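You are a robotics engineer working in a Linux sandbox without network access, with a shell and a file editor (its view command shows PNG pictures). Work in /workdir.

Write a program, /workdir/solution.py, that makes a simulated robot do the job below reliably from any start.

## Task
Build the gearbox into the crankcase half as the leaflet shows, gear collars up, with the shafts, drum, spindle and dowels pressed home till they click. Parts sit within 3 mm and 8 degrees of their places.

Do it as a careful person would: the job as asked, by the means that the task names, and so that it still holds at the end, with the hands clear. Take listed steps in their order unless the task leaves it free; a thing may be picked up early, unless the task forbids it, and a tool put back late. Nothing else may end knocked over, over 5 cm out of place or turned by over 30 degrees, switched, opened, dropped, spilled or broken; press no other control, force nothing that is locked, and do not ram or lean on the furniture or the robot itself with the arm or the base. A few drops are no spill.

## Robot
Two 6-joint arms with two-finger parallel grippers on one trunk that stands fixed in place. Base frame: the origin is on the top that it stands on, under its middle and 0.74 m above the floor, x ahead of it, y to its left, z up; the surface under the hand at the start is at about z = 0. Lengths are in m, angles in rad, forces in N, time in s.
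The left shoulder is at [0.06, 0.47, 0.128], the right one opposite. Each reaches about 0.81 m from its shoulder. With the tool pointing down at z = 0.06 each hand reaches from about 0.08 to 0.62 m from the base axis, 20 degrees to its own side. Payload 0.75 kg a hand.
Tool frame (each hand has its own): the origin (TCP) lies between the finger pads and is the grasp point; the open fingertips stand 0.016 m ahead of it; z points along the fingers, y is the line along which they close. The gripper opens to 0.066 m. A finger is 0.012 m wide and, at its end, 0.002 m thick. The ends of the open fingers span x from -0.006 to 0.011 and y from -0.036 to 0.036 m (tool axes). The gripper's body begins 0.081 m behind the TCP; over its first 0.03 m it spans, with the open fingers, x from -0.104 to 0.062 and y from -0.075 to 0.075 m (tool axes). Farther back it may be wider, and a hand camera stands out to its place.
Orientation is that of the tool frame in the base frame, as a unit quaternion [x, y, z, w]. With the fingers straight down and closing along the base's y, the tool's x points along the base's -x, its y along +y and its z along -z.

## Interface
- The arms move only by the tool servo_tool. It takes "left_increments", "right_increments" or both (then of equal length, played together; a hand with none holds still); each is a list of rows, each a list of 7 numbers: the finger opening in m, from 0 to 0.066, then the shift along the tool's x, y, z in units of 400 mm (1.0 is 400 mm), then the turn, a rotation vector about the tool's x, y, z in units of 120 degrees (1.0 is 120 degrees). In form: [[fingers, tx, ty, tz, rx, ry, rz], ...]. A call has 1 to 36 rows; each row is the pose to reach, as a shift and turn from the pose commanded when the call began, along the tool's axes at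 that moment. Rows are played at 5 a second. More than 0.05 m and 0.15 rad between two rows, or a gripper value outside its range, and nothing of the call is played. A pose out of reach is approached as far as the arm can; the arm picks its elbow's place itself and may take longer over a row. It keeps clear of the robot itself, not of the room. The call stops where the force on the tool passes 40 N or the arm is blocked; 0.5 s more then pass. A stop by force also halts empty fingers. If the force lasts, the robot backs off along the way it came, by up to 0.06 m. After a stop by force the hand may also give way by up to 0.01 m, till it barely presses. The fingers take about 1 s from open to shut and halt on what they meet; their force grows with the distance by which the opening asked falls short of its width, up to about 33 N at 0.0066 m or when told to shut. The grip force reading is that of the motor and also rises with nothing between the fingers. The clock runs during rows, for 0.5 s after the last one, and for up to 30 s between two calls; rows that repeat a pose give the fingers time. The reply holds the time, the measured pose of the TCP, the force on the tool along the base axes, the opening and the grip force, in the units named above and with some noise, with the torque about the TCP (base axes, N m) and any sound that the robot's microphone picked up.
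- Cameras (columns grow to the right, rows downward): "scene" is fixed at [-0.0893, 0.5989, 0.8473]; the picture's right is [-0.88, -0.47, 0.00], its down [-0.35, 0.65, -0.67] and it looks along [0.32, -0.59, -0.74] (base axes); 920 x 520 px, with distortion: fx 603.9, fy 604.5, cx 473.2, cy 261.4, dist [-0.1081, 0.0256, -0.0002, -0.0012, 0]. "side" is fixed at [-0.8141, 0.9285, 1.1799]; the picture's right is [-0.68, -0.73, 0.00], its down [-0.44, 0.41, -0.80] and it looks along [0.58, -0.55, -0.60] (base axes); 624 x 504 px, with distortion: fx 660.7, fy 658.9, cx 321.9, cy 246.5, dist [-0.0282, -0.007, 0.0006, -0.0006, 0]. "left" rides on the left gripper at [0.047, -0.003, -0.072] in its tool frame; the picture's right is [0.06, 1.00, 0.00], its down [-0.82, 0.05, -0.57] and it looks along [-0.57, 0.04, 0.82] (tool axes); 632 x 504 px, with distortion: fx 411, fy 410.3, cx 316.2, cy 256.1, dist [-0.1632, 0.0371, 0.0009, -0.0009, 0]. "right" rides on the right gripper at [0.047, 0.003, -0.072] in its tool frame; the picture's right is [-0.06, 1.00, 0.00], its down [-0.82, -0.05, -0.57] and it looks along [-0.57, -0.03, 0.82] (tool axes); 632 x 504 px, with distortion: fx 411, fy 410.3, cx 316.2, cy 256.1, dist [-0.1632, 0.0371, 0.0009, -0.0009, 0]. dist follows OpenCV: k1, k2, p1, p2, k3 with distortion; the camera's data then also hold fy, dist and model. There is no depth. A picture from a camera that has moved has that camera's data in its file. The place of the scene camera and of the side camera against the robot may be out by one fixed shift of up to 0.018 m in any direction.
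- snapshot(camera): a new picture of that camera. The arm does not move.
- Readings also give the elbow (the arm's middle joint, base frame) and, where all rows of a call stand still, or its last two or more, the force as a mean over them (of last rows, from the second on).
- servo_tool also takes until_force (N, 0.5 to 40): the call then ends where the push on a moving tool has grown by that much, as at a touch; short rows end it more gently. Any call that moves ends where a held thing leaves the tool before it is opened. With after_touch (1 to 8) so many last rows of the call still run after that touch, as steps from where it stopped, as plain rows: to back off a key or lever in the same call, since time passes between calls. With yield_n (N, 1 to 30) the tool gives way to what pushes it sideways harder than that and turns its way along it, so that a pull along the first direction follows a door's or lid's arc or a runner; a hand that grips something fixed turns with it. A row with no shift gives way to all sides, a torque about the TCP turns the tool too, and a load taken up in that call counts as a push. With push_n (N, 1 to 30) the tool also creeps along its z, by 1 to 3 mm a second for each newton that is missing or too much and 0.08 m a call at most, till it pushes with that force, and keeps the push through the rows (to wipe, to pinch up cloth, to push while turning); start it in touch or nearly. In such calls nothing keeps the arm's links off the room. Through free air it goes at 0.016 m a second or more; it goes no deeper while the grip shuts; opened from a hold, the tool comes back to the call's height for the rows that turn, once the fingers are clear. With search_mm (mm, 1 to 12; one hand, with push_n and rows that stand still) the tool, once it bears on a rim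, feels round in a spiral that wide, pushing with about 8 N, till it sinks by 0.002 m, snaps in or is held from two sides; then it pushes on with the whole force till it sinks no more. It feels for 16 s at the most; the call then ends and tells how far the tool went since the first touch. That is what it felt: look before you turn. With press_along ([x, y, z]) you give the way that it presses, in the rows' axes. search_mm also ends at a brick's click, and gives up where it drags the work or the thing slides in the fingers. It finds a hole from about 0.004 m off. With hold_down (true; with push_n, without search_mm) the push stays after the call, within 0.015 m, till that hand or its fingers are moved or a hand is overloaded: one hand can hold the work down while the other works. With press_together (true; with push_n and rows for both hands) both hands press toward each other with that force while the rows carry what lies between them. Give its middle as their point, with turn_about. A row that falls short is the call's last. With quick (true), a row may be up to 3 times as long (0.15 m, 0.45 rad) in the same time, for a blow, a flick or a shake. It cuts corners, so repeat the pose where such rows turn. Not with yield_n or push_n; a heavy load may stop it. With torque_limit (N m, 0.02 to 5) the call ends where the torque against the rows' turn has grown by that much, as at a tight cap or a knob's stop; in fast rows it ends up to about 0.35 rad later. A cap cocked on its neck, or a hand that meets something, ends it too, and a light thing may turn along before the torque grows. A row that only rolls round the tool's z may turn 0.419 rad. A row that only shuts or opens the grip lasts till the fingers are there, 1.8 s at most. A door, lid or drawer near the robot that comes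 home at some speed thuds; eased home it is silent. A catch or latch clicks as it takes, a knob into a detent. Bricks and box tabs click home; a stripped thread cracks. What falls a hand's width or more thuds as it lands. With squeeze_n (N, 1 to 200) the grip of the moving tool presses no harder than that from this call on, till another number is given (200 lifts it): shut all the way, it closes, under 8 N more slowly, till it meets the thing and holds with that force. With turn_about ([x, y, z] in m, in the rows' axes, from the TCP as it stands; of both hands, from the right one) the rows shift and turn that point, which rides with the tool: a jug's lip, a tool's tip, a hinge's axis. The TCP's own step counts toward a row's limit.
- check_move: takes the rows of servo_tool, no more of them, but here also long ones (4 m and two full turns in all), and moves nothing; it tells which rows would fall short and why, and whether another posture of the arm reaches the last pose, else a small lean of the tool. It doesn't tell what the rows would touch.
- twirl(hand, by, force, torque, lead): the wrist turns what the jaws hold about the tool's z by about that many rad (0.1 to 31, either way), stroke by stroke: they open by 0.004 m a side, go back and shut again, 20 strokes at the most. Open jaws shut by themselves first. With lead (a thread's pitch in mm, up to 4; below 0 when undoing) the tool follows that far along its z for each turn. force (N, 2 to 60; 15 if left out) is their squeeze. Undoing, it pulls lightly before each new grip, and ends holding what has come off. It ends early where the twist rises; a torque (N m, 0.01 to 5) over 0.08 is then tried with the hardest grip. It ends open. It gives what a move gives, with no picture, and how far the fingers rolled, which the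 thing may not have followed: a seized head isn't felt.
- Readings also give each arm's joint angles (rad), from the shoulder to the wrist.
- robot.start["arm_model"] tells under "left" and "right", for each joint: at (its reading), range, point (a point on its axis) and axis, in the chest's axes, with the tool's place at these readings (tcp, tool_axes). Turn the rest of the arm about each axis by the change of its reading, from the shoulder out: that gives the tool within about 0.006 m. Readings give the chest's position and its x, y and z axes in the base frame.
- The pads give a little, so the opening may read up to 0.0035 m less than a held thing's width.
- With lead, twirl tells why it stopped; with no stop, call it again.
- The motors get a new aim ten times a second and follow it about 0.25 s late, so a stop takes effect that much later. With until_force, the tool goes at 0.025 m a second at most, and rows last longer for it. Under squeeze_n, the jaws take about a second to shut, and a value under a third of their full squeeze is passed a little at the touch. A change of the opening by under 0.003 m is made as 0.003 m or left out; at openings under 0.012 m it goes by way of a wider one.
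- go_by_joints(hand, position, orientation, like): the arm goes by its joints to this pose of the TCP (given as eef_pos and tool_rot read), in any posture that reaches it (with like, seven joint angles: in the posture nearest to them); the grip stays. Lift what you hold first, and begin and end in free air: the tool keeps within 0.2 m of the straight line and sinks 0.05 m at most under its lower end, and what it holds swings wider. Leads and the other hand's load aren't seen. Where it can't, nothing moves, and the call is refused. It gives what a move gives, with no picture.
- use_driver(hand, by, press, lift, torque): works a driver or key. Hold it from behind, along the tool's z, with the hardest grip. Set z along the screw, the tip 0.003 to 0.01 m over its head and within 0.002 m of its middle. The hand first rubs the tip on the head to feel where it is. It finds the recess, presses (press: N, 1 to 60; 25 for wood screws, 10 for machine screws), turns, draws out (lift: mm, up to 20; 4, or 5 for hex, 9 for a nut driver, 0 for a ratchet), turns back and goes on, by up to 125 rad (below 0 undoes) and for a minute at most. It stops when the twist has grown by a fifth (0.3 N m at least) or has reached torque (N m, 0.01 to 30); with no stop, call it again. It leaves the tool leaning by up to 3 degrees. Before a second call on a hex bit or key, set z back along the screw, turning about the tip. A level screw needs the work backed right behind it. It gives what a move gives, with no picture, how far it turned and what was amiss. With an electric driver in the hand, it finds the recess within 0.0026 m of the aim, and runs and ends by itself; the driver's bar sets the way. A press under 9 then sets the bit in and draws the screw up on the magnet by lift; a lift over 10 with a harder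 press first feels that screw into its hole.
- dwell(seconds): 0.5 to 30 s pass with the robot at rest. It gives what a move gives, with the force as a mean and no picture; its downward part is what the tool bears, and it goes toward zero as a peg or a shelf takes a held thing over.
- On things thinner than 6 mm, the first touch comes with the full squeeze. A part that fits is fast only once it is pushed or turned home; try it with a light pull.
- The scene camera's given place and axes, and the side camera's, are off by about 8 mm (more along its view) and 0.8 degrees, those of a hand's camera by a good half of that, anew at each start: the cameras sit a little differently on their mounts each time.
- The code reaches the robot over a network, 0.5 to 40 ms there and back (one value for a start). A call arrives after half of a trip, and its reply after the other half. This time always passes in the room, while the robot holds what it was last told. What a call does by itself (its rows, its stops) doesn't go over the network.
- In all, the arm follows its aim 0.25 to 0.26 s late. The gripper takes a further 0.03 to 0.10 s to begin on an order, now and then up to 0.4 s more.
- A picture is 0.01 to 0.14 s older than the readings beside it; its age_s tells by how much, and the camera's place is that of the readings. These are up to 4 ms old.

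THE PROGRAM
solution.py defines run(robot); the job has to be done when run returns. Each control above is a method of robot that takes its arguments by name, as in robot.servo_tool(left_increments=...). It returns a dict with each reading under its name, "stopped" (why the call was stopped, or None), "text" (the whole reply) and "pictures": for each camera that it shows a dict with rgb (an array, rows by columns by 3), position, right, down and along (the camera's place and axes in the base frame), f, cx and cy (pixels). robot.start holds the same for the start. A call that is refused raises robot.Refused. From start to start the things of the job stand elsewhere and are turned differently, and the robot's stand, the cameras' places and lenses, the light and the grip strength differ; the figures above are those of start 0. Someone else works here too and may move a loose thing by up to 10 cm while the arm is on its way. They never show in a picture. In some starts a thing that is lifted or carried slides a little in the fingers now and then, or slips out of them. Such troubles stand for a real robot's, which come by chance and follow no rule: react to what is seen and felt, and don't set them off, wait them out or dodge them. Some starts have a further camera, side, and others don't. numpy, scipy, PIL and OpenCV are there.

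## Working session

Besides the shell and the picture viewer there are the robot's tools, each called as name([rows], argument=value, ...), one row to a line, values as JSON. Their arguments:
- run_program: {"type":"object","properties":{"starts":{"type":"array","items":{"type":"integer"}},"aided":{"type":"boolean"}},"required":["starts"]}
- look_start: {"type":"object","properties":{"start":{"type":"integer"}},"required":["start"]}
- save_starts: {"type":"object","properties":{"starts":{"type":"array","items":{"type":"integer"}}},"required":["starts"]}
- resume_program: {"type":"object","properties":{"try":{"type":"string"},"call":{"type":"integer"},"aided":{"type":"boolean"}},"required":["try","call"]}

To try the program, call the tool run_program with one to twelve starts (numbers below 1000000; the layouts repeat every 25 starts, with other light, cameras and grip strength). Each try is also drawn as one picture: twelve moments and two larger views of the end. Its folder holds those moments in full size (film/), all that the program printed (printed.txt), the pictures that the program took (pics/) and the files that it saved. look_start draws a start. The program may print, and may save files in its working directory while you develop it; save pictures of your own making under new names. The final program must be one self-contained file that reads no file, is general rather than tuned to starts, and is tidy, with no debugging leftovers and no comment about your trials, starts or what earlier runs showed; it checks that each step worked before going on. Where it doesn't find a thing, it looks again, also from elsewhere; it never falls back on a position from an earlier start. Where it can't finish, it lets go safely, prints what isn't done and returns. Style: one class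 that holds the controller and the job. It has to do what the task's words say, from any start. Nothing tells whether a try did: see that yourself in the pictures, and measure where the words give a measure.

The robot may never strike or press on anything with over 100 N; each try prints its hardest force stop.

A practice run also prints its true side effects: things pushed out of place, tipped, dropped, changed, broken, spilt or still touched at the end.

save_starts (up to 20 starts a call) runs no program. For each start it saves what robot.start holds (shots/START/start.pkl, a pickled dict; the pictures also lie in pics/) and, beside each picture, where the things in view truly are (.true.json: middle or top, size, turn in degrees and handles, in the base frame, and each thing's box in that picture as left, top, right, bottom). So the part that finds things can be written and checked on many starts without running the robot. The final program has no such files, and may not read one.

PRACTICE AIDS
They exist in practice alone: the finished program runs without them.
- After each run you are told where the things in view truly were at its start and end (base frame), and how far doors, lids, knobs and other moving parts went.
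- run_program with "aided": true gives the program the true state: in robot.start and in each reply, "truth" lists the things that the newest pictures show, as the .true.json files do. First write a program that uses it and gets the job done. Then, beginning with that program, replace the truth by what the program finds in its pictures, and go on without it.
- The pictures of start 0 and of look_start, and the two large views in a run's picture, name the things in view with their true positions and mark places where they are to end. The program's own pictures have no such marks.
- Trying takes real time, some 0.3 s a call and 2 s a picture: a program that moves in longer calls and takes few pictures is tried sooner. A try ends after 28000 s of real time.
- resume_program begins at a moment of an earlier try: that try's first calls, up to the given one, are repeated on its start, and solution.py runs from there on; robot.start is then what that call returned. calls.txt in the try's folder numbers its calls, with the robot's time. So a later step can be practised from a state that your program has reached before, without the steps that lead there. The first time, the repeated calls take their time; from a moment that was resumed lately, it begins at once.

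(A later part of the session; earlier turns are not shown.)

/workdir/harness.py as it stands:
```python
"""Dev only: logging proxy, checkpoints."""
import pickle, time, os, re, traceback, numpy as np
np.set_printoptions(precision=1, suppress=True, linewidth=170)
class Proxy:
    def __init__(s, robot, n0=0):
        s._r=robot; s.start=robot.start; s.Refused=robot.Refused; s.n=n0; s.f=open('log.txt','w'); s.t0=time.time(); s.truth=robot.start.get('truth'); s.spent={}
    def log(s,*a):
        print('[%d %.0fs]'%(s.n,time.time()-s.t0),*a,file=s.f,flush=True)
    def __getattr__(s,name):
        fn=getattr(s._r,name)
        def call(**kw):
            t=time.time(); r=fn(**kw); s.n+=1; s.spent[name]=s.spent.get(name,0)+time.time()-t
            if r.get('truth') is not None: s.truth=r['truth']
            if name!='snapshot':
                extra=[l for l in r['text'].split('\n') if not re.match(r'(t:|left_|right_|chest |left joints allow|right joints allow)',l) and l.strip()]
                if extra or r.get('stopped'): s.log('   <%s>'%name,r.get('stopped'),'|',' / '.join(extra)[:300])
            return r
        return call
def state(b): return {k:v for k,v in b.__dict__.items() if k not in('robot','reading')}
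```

```bash
cd /workdir && wc -l gearbox.py exp.py && sed -n 1,420p gearbox.py
```

```text
 1640 gearbox.py
   80 exp.py
 1720 total
"""Builds the gearbox into the crankcase half, in the leaflet's order.

Lengths are in millimetres, angles in radians, and poses are 4 x 4 matrices in the base frame.
"""
from itertools import product
from types import SimpleNamespace as Record

import cv2
import numpy as np
from scipy.ndimage import map_coordinates
from scipy.optimize import least_squares, linear_sum_assignment

DEG = np.pi / 180
X, Y, Z = np.eye(3)


# ---------------------------------------------------------------- poses

def shift(x=0.0, y=0.0, z=0.0):
    pose = np.eye(4)
    pose[:3, 3] = x, y, z
    return pose


def turn(rotation_vector):
    pose = np.eye(4)
    pose[:3, :3] = cv2.Rodrigues(np.asarray(rotation_vector, float))[0]
    return pose


def motion(twist):
    """The pose for a shift and a rotation vector."""
    pose = turn(twist[3:])
    pose[:3, 3] = twist[:3]
    return pose


def twist_of(pose):
    rotation = pose[:3, :3]
    axis = np.array([rotation[2, 1] - rotation[1, 2], rotation[0, 2] - rotation[2, 0],
                     rotation[1, 0] - rotation[0, 1]]) / 2
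    sine, cosine = np.linalg.norm(axis), (np.trace(rotation) - 1) / 2
    if cosine < -0.99:
        return np.r_[pose[:3, 3], cv2.Rodrigues(rotation)[0].ravel()]
    return np.r_[pose[:3, 3], axis * (np.arctan2(sine, cosine) / max(sine, 1e-12))]


def inverse(pose):
    result = np.eye(4)
    result[:3, :3] = pose[:3, :3].T
    result[:3, 3] = -pose[:3, 3] @ pose[:3, :3]
    return result


def carry(pose, points):
    return np.asarray(points, float) @ pose[:3, :3].T + pose[:3, 3]


def unit(vectors):
    return vectors / np.maximum(np.linalg.norm(vectors, axis=-1, keepdims=True), 1e-12)


def pointing_down(heading=0.0, lean=0.0):
    """The tool's attitude; with a lean above zero the fingertips lead along the heading."""
    return turn(Z * heading) @ turn(Y * (np.pi - lean))


# ---------------------------------------------------------------- the arms

SIDE = {"left": -1, "right": 1}
OTHER = {"left": "right", "right": "left"}
SHOULDER = {"left": np.array([60.0, 470.0, 127.9]), "right": np.array([60.0, -470.0, 127.9])}
UPPER_ARM, FOREARM, WRIST_TO_TCP = np.array([59.5, 0.0, 300.0]), 300.0, 199.7
JOINT_RANGE = np.array([[-3.05, -1.81, 0.30, -3.05, 0.20, -3.05], [1.34, 1.22, 3.10, 3.05, 2.19, 3.05]])
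JOINT_PLAY = np.array([4.5, 2.0, 3.0, 2.0, 1.5, 3.0]) * 1e-3
JOINT_PLAY_BY_LOAD = np.array([0.0, 1.05, 0.0, 0.0, 0.0, 0.0]) * 1e-3
JOINT_SAG = np.array([0.0, 2.4, 2.6, 6.0, 2.0, 0.0]) * 1e-3
JOINT_STIFFNESS = np.array([70.0, 200.0, 220.0, 45.0, 75.0, 24.0])
CAMERA_MOUNT = {"left": motion(np.r_[47.0, -3.4, -71.3, np.array([-28.04, -26.46, 83.54]) * DEG]),
                "right": motion(np.r_[46.9, 2.5, -71.7, np.array([-26.82, -28.52, 90.14]) * DEG])}


def arm_chain(hand, joints):
    """The tool's pose, and a point on each joint's axis with that axis."""
    axes = np.array([Z * SIDE[hand], Y, Y, Z * SIDE[hand], Y, Z * SIDE[hand]])
    links = (SHOULDER[hand], np.zeros(3), UPPER_ARM, Z * FOREARM, np.zeros(3), np.zeros(3))
    pose, points, directions = np.eye(4), [], []
    for link, axis, angle in zip(links, axes, joints):
        pose = pose @ motion(np.r_[link, axis * angle])
        points.append(pose[:3, 3])
        directions.append(pose[:3, :3] @ axis)
    return pose @ shift(z=WRIST_TO_TCP), np.array(points), np.array(directions)


def arm_joints(hand, pose):
    """The elbow-up joint angles for a tool pose; a pose out of reach gives a stretched elbow."""
    wrist = pose[:3, 3] - WRIST_TO_TCP * pose[:3, 2] - SHOULDER[hand]
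    upper, crook = np.linalg.norm(UPPER_ARM), np.arctan2(UPPER_ARM[0], UPPER_ARM[2])
    bearing = np.arctan2(wrist[1], wrist[0])
    bend = np.arccos(np.clip((wrist @ wrist - upper ** 2 - FOREARM ** 2) / (2 * upper * FOREARM), -1, 1))
    pitch = (np.arctan2(np.hypot(wrist[0], wrist[1]), wrist[2])
             - np.arctan2(FOREARM * np.sin(bend), upper + FOREARM * np.cos(bend)))
    rest = (turn(Z * bearing) @ turn(Y * (pitch + bend))).T @ pose
    side = SIDE[hand]
    return np.array([bearing * side, pitch - crook, bend + crook, np.arctan2(rest[1, 2], rest[0, 2]) * side,
                     np.arccos(np.clip(rest[2, 2], -1, 1)), np.arctan2(rest[2, 1], -rest[2, 0]) * side])


def within_reach(hand, pose):
    """The pose, drawn toward the shoulder at its own height if it lies too far out."""
    wrist = pose[:3, 3] - WRIST_TO_TCP * pose[:3, 2] - SHOULDER[hand]
    spread = np.hypot(wrist[0], wrist[1])
    excess = max(0.0, 1 - np.sqrt(max(598 ** 2 - wrist[2] ** 2, 1.0)) / spread)
    return shift(*(-excess * wrist[:2])) @ pose


def joint_margin(joints):
    """How far the joints are from their limits, and the upper arm from leaning out over the stand's side."""
    return min((joints - JOINT_RANGE[0]).min(), (JOINT_RANGE[1] - joints).min(),
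               0.19 + np.sin(joints[1]) * np.sin(joints[0]))


def sag_and_play(hand, joints):
    """How far the arm's weight turns each joint, and how far a motor must lead its joint to overcome friction."""
    tool, points, axes = arm_chain(hand, joints)
    torque = np.zeros(6)
    for mass, centre, carried_by in ((0.8, 0.3 * points[1] + 0.7 * points[2], 2),
                                     (0.9, 0.5 * (points[2] + points[3]), 3),
                                     (0.9, carry(tool, [-10, 0, -125]), 6)):
        lever = centre - points[:carried_by]
        torque[:carried_by] += 9.81e-3 * mass * (lever[:, 0] * axes[:carried_by, 1] - lever[:, 1] * axes[:carried_by, 0])
    return JOINT_SAG * torque, JOINT_PLAY + JOINT_PLAY_BY_LOAD * abs(torque)


# ---------------------------------------------------------------- shapes

def disc(radius, bottom, top, x=0.0, y=0.0):
    """A solid is an upright prism: centre, yaw, half length, half width, corner radius, bottom, top."""
    return x, y, 0.0, 0.0, 0.0, radius, bottom, top


def block(start, end, width, bottom, top):
    (x, y), (dx, dy) = np.add(start, end) / 2, np.subtract(end, start)
    return x, y, np.arctan2(dy, dx), np.hypot(dx, dy) / 2, width / 2, 0.0, bottom, top


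def wall(corners, width, bottom, top):
    return [block(start, end, width, bottom, top) for start, end in zip(corners, corners[1:])]


def distances(solids, points):
    """The signed distance from each point to the nearest of the solids."""
    x, y, yaw, length, width, radius, bottom, top = np.asarray(solids, np.float32).T
    points = np.asarray(points, np.float32)
    dx, dy = points[..., :1] - x, points[..., 1:2] - y
    along = abs(dx * np.cos(yaw) + dy * np.sin(yaw)) - length
    across = abs(dy * np.cos(yaw) - dx * np.sin(yaw)) - width
    flat = np.hypot(np.maximum(along, 0), np.maximum(across, 0)) + np.minimum(np.maximum(along, across), 0) - radius
    tall = np.maximum(points[..., 2:] - top, bottom - points[..., 2:])
    return (np.hypot(np.maximum(flat, 0), np.maximum(tall, 0)) + np.minimum(np.maximum(flat, tall), 0)).min(-1)


def outline(solid, spacing):
    """Points round a solid's footprint, and their outward normals."""
    x, y, yaw, length, width, radius = solid[:6]
    if radius:
        angles = np.linspace(0, 2 * np.pi, int(2 * np.pi * radius / spacing) + 4, endpoint=False)
        normals = np.c_[np.cos(angles), np.sin(angles), 0 * angles]
        return [x, y, 0] + radius * normals, normals
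    corners = np.array([[1, 1, 0], [-1, 1, 0], [-1, -1, 0], [1, -1, 0]]) * [length, width, 0]
    sides = [np.linspace(a, b, int(np.linalg.norm(b - a) / spacing) + 1, endpoint=False)
             for a, b in zip(corners, np.roll(corners, -1, 0))]
    normals = np.concatenate([np.tile(normal, (len(side), 1)) for side, normal in zip(sides, (Y, -X, -Y, X))])
    return carry(shift(x, y) @ turn(Z * yaw), np.concatenate(sides)), carry(turn(Z * yaw), normals)


def skin(solids, spacing):
    """Points on the sides of the solids."""
    return np.concatenate([outline(solid, spacing)[0] + Z * height for solid in solids
                           for height in np.linspace(solid[6], solid[7], int((solid[7] - solid[6]) / spacing) + 2)])


def finger_slice(z):
    """The finger's extent along the tool's x and, from its pad outward, along y."""
    sections = np.array([[-72, -30, 24, 8, 30], [-50, -33, 29, 7, 27], [-20, -20, 18, 3.5, 18],
                         [0, -11, 13, 1, 10], [16, -4.5, 9.5, 0, 2.5]])
    return [np.interp(z, sections[:, 0], column) for column in sections[:, 1:].T]


def finger_skin():
    slices = []
    for z in (16, 13, 10, 6, 2, -2, -7, -12, -18, -25, -32, -40, -48, -56, -64, -72):
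        back, front, inner, outer = finger_slice(z)
        middle = (inner + outer) / 2
        slices.append(outline(block((back, middle), (front, middle), outer - inner, z, z), 4.5 - z / 16)[0] + Z * z)
    return np.concatenate(slices)


FINGER = finger_skin()
FINGER_FACE = np.array([[x, 0, z] for z in np.arange(-24, 16.1, 1.0) for x in np.linspace(*finger_slice(z)[:2], 12)])
HAND_BODY = np.concatenate([
    skin([block((-38, 0), (30, 0), 158, -108, -71), block((20, 0), (64, 0), 26, -125, -68),
          block((-122, 0), (-45, 0), 58, -150, -87), block((-18, 0), (10, 0), 130, -72, -71),
          block((-100, 0), (-65, 0), 20, -88, -87)], 13),
    skin([block((-52, 0), (32, 0), 76, -235, -110)], 24)])


def hand_skin(opening):
    finger = FINGER + Y * opening / 2
    return np.concatenate([finger, finger * [1, -1, 1], HAND_BODY])


def pinch_pose(x, y, low, high, attitude):
    """The tool pose whose pads reach down to `low` and, up to `high`, are centred on the place."""
    face = carry(attitude, FINGER_FACE)
    lowest = face[:, 2].min()
    centre = face[face[:, 2] <= lowest + high - low].mean(0)
    return shift(x - centre[0], y - centre[1], low - lowest) @ attitude


# ---------------------------------------------------------------- the parts

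UNSEEN, BENCH, RED, STEEL, BROWN, YELLOW = range(6)


def model(kind, colour, solids, profiles=(), body=None):
    """A part as it stands when built in, with its origin on its axis at its foot.

    `solids` are what it bumps with. In a picture it shows its `profiles` and the upright edges of its `body`.
    """
    points = skin(solids, 6)
    corners = [np.concatenate([outline(solid, 3)[0] + Z * height for height in solid[6:]]) for solid in solids]
    return Record(kind=kind, colour=colour, solids=np.array(solids), skin=points, corners=corners,
                  body=np.array(body or solids), profiles=profiles, middle=((points.min(0) + points.max(0)) / 2).round(),
                  height=max(solid[7] for solid in solids), radius=max(solid[5] for solid in solids))


def rings(*circles, centre=(0, 0)):
    """Profiles for radii and heights. A profile is a closed line of corners, anticlockwise, with its bottom and top."""
    angles = np.linspace(0, 2 * np.pi, 41)
    return [(centre + radius * np.c_[np.cos(angles), np.sin(angles)], height, height) for radius, height in circles]


def rectangle(length, width, bottom, top):
    return np.array([(1, 1), (-1, 1), (-1, -1), (1, -1), (1, 1)]) * [length / 2, width / 2], bottom, top


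def gear(diameter, height):
    radius, collar = diameter / 2, disc(12, 10, height)
    grooves = [(radius - inset, 10) for inset in (3.0, 4.2) if radius > 17]
    return model("gear", STEEL, [disc(radius, 0, 10), collar],
                 rings((7.6, height), (12, height), (12, 10), (radius + 1.8, 10), *grooves), [collar])


def shaft(colour, solids, circles):
    return model("shaft", colour, [disc(6, 0, 11.5), *solids], rings((5.9, 0), *circles))


PRONG = [(47, 14.7), (39, 14.7), (30.5, 11), (25.5, 3)]
FORK_SIDE = np.array([(28.7, 3), (31.5, 9), (38, 12.7), (47.8, 12.8), (47.8, 16.8), (40.5, 17.2), (36, 16.3),
                      (29, 12.2), (24.5, 6), (6, 6)])
FORK_PROFILE = np.r_[FORK_SIDE[::-1] * [1, -1], FORK_SIDE], 0, 4
PINION_TEETH = [(radius, (18 * tooth + flank) * DEG) for tooth in range(21)
                for radius, flank in ((13.3, -5.8), (16.4, -2.5), (16.4, 2.5), (13.3, 5.8))][:81]
PINION_PROFILE = np.array([(radius * np.cos(angle), radius * np.sin(angle)) for radius, angle in PINION_TEETH]), 10, 10
SHAFT_TIP = [disc(6.7, 78, 85), disc(5.6, 86.5, 89)]
MODELS = {
    "mainshaft": shaft(STEEL, [disc(10.1, 11.5, 27.5), disc(7.3, 27.5, 78), *SHAFT_TIP],
                       [(10.1, 21.5), (10.1, 27.5), (6.7, 78), (5, 89)]),
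    "countershaft": shaft(STEEL, [disc(7.3, 11.5, 78), *SHAFT_TIP], [(7.2, 11.5), (6.7, 78), (5, 89)]),
    "kick spindle": shaft(BROWN, [disc(12.2, 11.5, 15), disc(7.5, 15, 102.5), disc(5.5, 102.5, 104.5)],
                          [(12.2, 11.5), (12, 15), (7.5, 15), (7.5, 102.5), (5.5, 104.5)]),
    "largest countershaft gear": gear(58, 16),
    "large countershaft gear": gear(52, 16),
    "small countershaft gear": gear(46, 16),
    "smallest countershaft gear": gear(37, 13),
    "small mainshaft gear": gear(26, 16),
    "medium mainshaft gear": gear(32, 16),
    "large mainshaft gear": gear(42, 13),
    "kick pinion": model("gear", BROWN, [disc(14.5, 0, 10)], [*rings((7.6, 10)), PINION_PROFILE], [disc(12.6, 0, 10)]),
    "shift fork": model("fork", YELLOW, [disc(8, 0, 16), block((5, 0), (27, 0), 11.5, 0, 4), *wall(PRONG, 4.3, 0, 4),
                                           *wall(np.multiply(PRONG, [1, -1]), 4.3, 0, 4)],
                        [*rings((5.3, 16), (8, 16), (8, 0)), FORK_PROFILE], [disc(8, 0, 16)]),
    "thrust washer": model("washer", STEEL, [disc(13, 0, 2)], rings((7.7, 2), (13, 2), (13, 0))),
    "shift drum": model("drum", STEEL, [disc(6, 0, 12), disc(15, 12, 68), disc(6, 68, 80)],
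                        rings((5.7, 0), (6, 12), (15, 12), (15, 68), (6, 68), (5.7, 80))),
    "oil strainer": model("strainer", STEEL, [block((-18, 0), (18, 0), 5, 0, 34)], [rectangle(36, 5, 0, 34)]),
    "case dowel": model("dowel", STEEL, [disc(5, 0, 24)], rings((3.4, 0), (4, 0), (5, 1), (5, 23), (4, 24), (3.4, 24)),
                        [disc(5, 1, 23)])}

MAIN, COUNTER, RAIL, SPINDLE, DRUM = (0, 0), (0, -40), (35.7, -20), (-23.7, -77.8), (63, -20)
DOWELS = (-50, 72), (52, -94)


def stage(name, place, seat, entry, drops=(0,), yaw=0.0):
    """A part's place in the case, the heights of its foot when seated and when entering, and where it may be let go."""
    return Record(name=name, place=place, seat=seat, entry=entry, drops=drops, yaw=yaw * DEG)


STAGES = (
    stage("mainshaft", MAIN, 28.5, 40, (0, 3)), stage("countershaft", COUNTER, 28.5, 40, (0, 3)),
    stage("largest countershaft gear", COUNTER, 40, 117.5, (0, 8, 16)),
    stage("small mainshaft gear", MAIN, 56, 117.5, (0, 8)), stage("large countershaft gear", COUNTER, 56, 117.5, (0, 8)),
    stage("shift fork", RAIL, 66, 106.5, yaw=-150.7),
    stage("medium mainshaft gear", MAIN, 72, 117.5, (0, 8)), stage("small countershaft gear", COUNTER, 72, 117.5, (0, 8)),
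    stage("shift fork", RAIL, 82, 106.5, yaw=150.7),
    stage("large mainshaft gear", MAIN, 88, 117.5, (0, 6)), stage("smallest countershaft gear", COUNTER, 88, 117.5, (0, 6)),
    stage("thrust washer", MAIN, 101, 117.5, (1, 4)), stage("thrust washer", COUNTER, 101, 117.5, (1, 4)),
    stage("kick spindle", SPINDLE, 28.5, 40, (0, 3)), stage("shift drum", DRUM, 28.5, 40, (0, 3)),
    stage("kick pinion", SPINDLE, 45, 133, (0, 8, 16, 26)), stage("oil strainer", (-43, 22), 27, 44, (0, 5), 90),
    stage("case dowel", DOWELS[0], 45, 55, (0, 2, 4)), stage("case dowel", DOWELS[1], 45, 55, (0, 2, 4)))
PRESSED = ("shaft", "drum", "dowel")
# For each kind of part: the depth at which it is surely in, and the forces that feel it in.
ENTRY = {"shaft": (5, (4, 7, 10)), "drum": (5, (4, 7, 10)), "dowel": (4, (4, 6, 8)), "fork": (7, (4, 7, 9)),
         "strainer": (5, (3, 5, 7)), "gear": (8, (2, 4, 5)), "washer": (7, (1, 2, 3))}

RIM = [(-59, -75), (-60, 0), (-56, 50), (-47, 85), (-30, 106), (0, 114), (30, 108), (48, 90), (55, 60), (63, 30),
       (82, 5), (87, -20), (81, -55), (62, -86), (35, -100), (-10, -111), (-40, -104), (-54, -92), (-59, -75)]
CASE = [block((-80, -2.5), (110, -2.5), 265, 0, 8), block((-55, -5), (50, -5), 190, 0, 22), *wall(RIM, 9, 0, 54),
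        disc(19.5, 0, 40, *MAIN), disc(19.5, 0, 40, *COUNTER), disc(33.5, 0, 39, 6, 72), disc(12, 0, 40, *SPINDLE),
        disc(12, 0, 40, *DRUM), *(disc(10, 0, 55, *place) for place in DOWELS), disc(7, 0, 66, *RAIL), disc(5, 0, 106.5, *RAIL),
        block((-43.2, 0), (-43.2, 8), 13, 0, 44), block((-43.2, 36), (-43.2, 44), 13, 0, 44),
        *(disc(7, 0, 54, *lug) for lug in ((-62, 33), (-62, -77), (-12, -113), (75, -58), (87, 2), (55, 72), (42, 101), (-14, 114))),
        *(disc(8, 0, 15, x, y) for x in (-68, 98) for y in (-123, 118))]
ROBOT = [disc(54, 0, 65), disc(42, 0, 130), disc(28, 0, 260, -20),
         *(disc(radius, 0, top, *SHOULDER[hand][:2]) for hand in SIDE for radius, top in ((108, 16), (72, 90), (64, 200)))]
RACKS = (
    Record(length=213, width=46, ribs=[],
           slots=(("mainshaft", shift(-80.5, 0, 6)), ("countershaft", shift(-30.5, 0, 6)), ("kick spindle", shift(79.5, 0, 6)))),
    Record(length=136, width=90, ribs=[block((-29, 11), (-29, 43), 7, 0, 24), block((27, 11), (27, 43), 7, 0, 24),
                                       block((14, -21), (60, -21), 18, 0, 24)],
           slots=(("thrust washer", shift(-29, 27, 24)), ("thrust washer", shift(27, 27, 24)), ("oil strainer", shift(37, -21, 16)))))
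RACK_TOP = 16.0


# ---------------------------------------------------------------- pictures

def project(view, points):
    local = carry(inverse(view.camera), points)
    depth = np.maximum(local[..., 2], 1.0)
    x, y = np.clip(local[..., 0] / depth, -1.4, 1.4), np.clip(local[..., 1] / depth, -1.4, 1.4)
    k1, k2, p1, p2 = view.distortion[:4]
    r2 = x * x + y * y
    gain = 1 + k1 * r2 + k2 * r2 * r2
    bent = np.stack([x * gain + 2 * p1 * x * y + p2 * (r2 + 2 * x * x),
                     y * gain + p1 * (r2 + 2 * y * y) + 2 * p2 * x * y], -1)
    return bent * view.focal + view.centre


def sight_lines(view, pixels):
    matrix = np.array([[view.focal[0], 0, view.centre[0]], [0, view.focal[1], view.centre[1]], [0, 0, 1]])
    flat = cv2.undistortPointsIter(np.asarray(pixels, float).reshape(-1, 1, 2), matrix, view.distortion,
                                   None, None, (cv2.TERM_CRITERIA_COUNT, 12, 0)).reshape(-1, 2)
    return np.c_[flat, np.ones(len(flat))] @ view.camera[:3, :3].T


def onto_level(view, pixels, height):
    lines, eye = sight_lines(view, pixels), view.camera[:3, 3]
    return eye + lines * ((height - eye[2]) / np.minimum(lines[:, 2], -1e-3))[:, None]


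def sample(image, pixels):
    return map_coordinates(image, [pixels[..., 1], pixels[..., 0]], order=1, mode="nearest")


def colour_channels(rgb):
    red, green, blue = cv2.split(cv2.GaussianBlur(rgb.astype(np.float32), (0, 0), 0.7))
    return {"light": np.log((red + green + blue) / 3 + 8), "red": 2 * (red - green) / (red + green + 16),
            "blue": 2 * (blue - red) / (blue + red + 16)}


def finger_mask(view):
    mask = np.zeros(view.rgb.shape[:2], np.uint8)
    camera = Record(**{**vars(view), "camera": inverse(view.tool) @ view.camera})
    for side in (1, -1):
        finger = (FINGER[FINGER[:, 2] > -58] + Y * (view.width / 2 - 0.3)) * [1, side, 1]
        cv2.fillConvexPoly(mask, cv2.convexHull(project(camera, finger).astype(np.int32)), 1)
    return cv2.dilate(mask, np.ones((5, 5), np.uint8)) > 0


def edge_field(view):
    """Edge strength and direction at each pixel, as a complex number of twice the normal's angle."""
    if not hasattr(view, "edges"):
        field = 0
        for name, gain in (("light", 1.0), ("red", 1.3), ("blue", 1.6)):
            smooth = cv2.GaussianBlur(view.channels[name], (0, 0), 0.5 if name == "light" else 0.9)
            field = field + (gain / 8 * (cv2.Sobel(smooth, -1, 1, 0) + 1j * cv2.Sobel(smooth, -1, 0, 1))) ** 2
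        view.hidden = finger_mask(view)
        view.edges = np.where(view.hidden, 0, field).astype(np.complex64)
    return view.edges


def visible_edges(view, shape, pose, spacing):
    """Points on the part's edges that the camera can see, in the part's frame, with their picture normals."""
    eye, points, tangents = carry(inverse(pose), view.camera[:3, 3]), [], []
    for solid in shape.body:
        x, y, _, _, _, radius, bottom, top = solid
        if radius:
            tangent = np.arccos(min(1.0, radius / np.hypot(eye[0] - x, eye[1] - y)))
            angles = np.arctan2(eye[1] - y, eye[0] - x) + np.array([-tangent, tangent])
            posts = np.c_[x + radius * np.cos(angles), y + radius * np.sin(angles), [0, 0]]
        else:
            posts = outline(solid, np.inf)[0]
        heights = np.arange(bottom + spacing, top - spacing / 2, spacing)[:, None] if top - bottom > 2.5 else np.zeros((0, 1))
        points += [post + heights * Z for post in posts]
        tangents += [np.tile(Z, (len(posts) * len(heights), 1))]
    for corners, bottom, top in shape.profiles:
        lengths = np.r_[0, np.cumsum(np.linalg.norm(np.diff(corners, axis=0), axis=1))]
        marks = np.linspace(0.2, lengths[-1] - 0.2, int(lengths[-1] / spacing) + 8)
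        rim, before, after = (np.c_[np.interp(at, lengths, corners[:, 0]), np.interp(at, lengths, corners[:, 1]), 0 * at]
                              for at in (marks, marks - 0.2, marks + 0.2))
        directions = unit(after - before)
        facing = (((eye - rim) * np.cross(directions, Z)).sum(1) > 0) & (bottom < top)
        points += [rim + Z * top, rim[facing] + Z * bottom]
        tangents += [directions, directions[facing]]
    points, tangents = np.concatenate(points), np.concatenate(tangents)
    rays = points[:, None] + unit(eye - points)[:, None] * np.geomspace(1.2, 90, 16)[:, None]
    clear = (distances(shape.body, rays) > -0.12).all(1)
    points, tangents = points[clear], tangents[clear]
    pixels = project(view, carry(pose, points))
```

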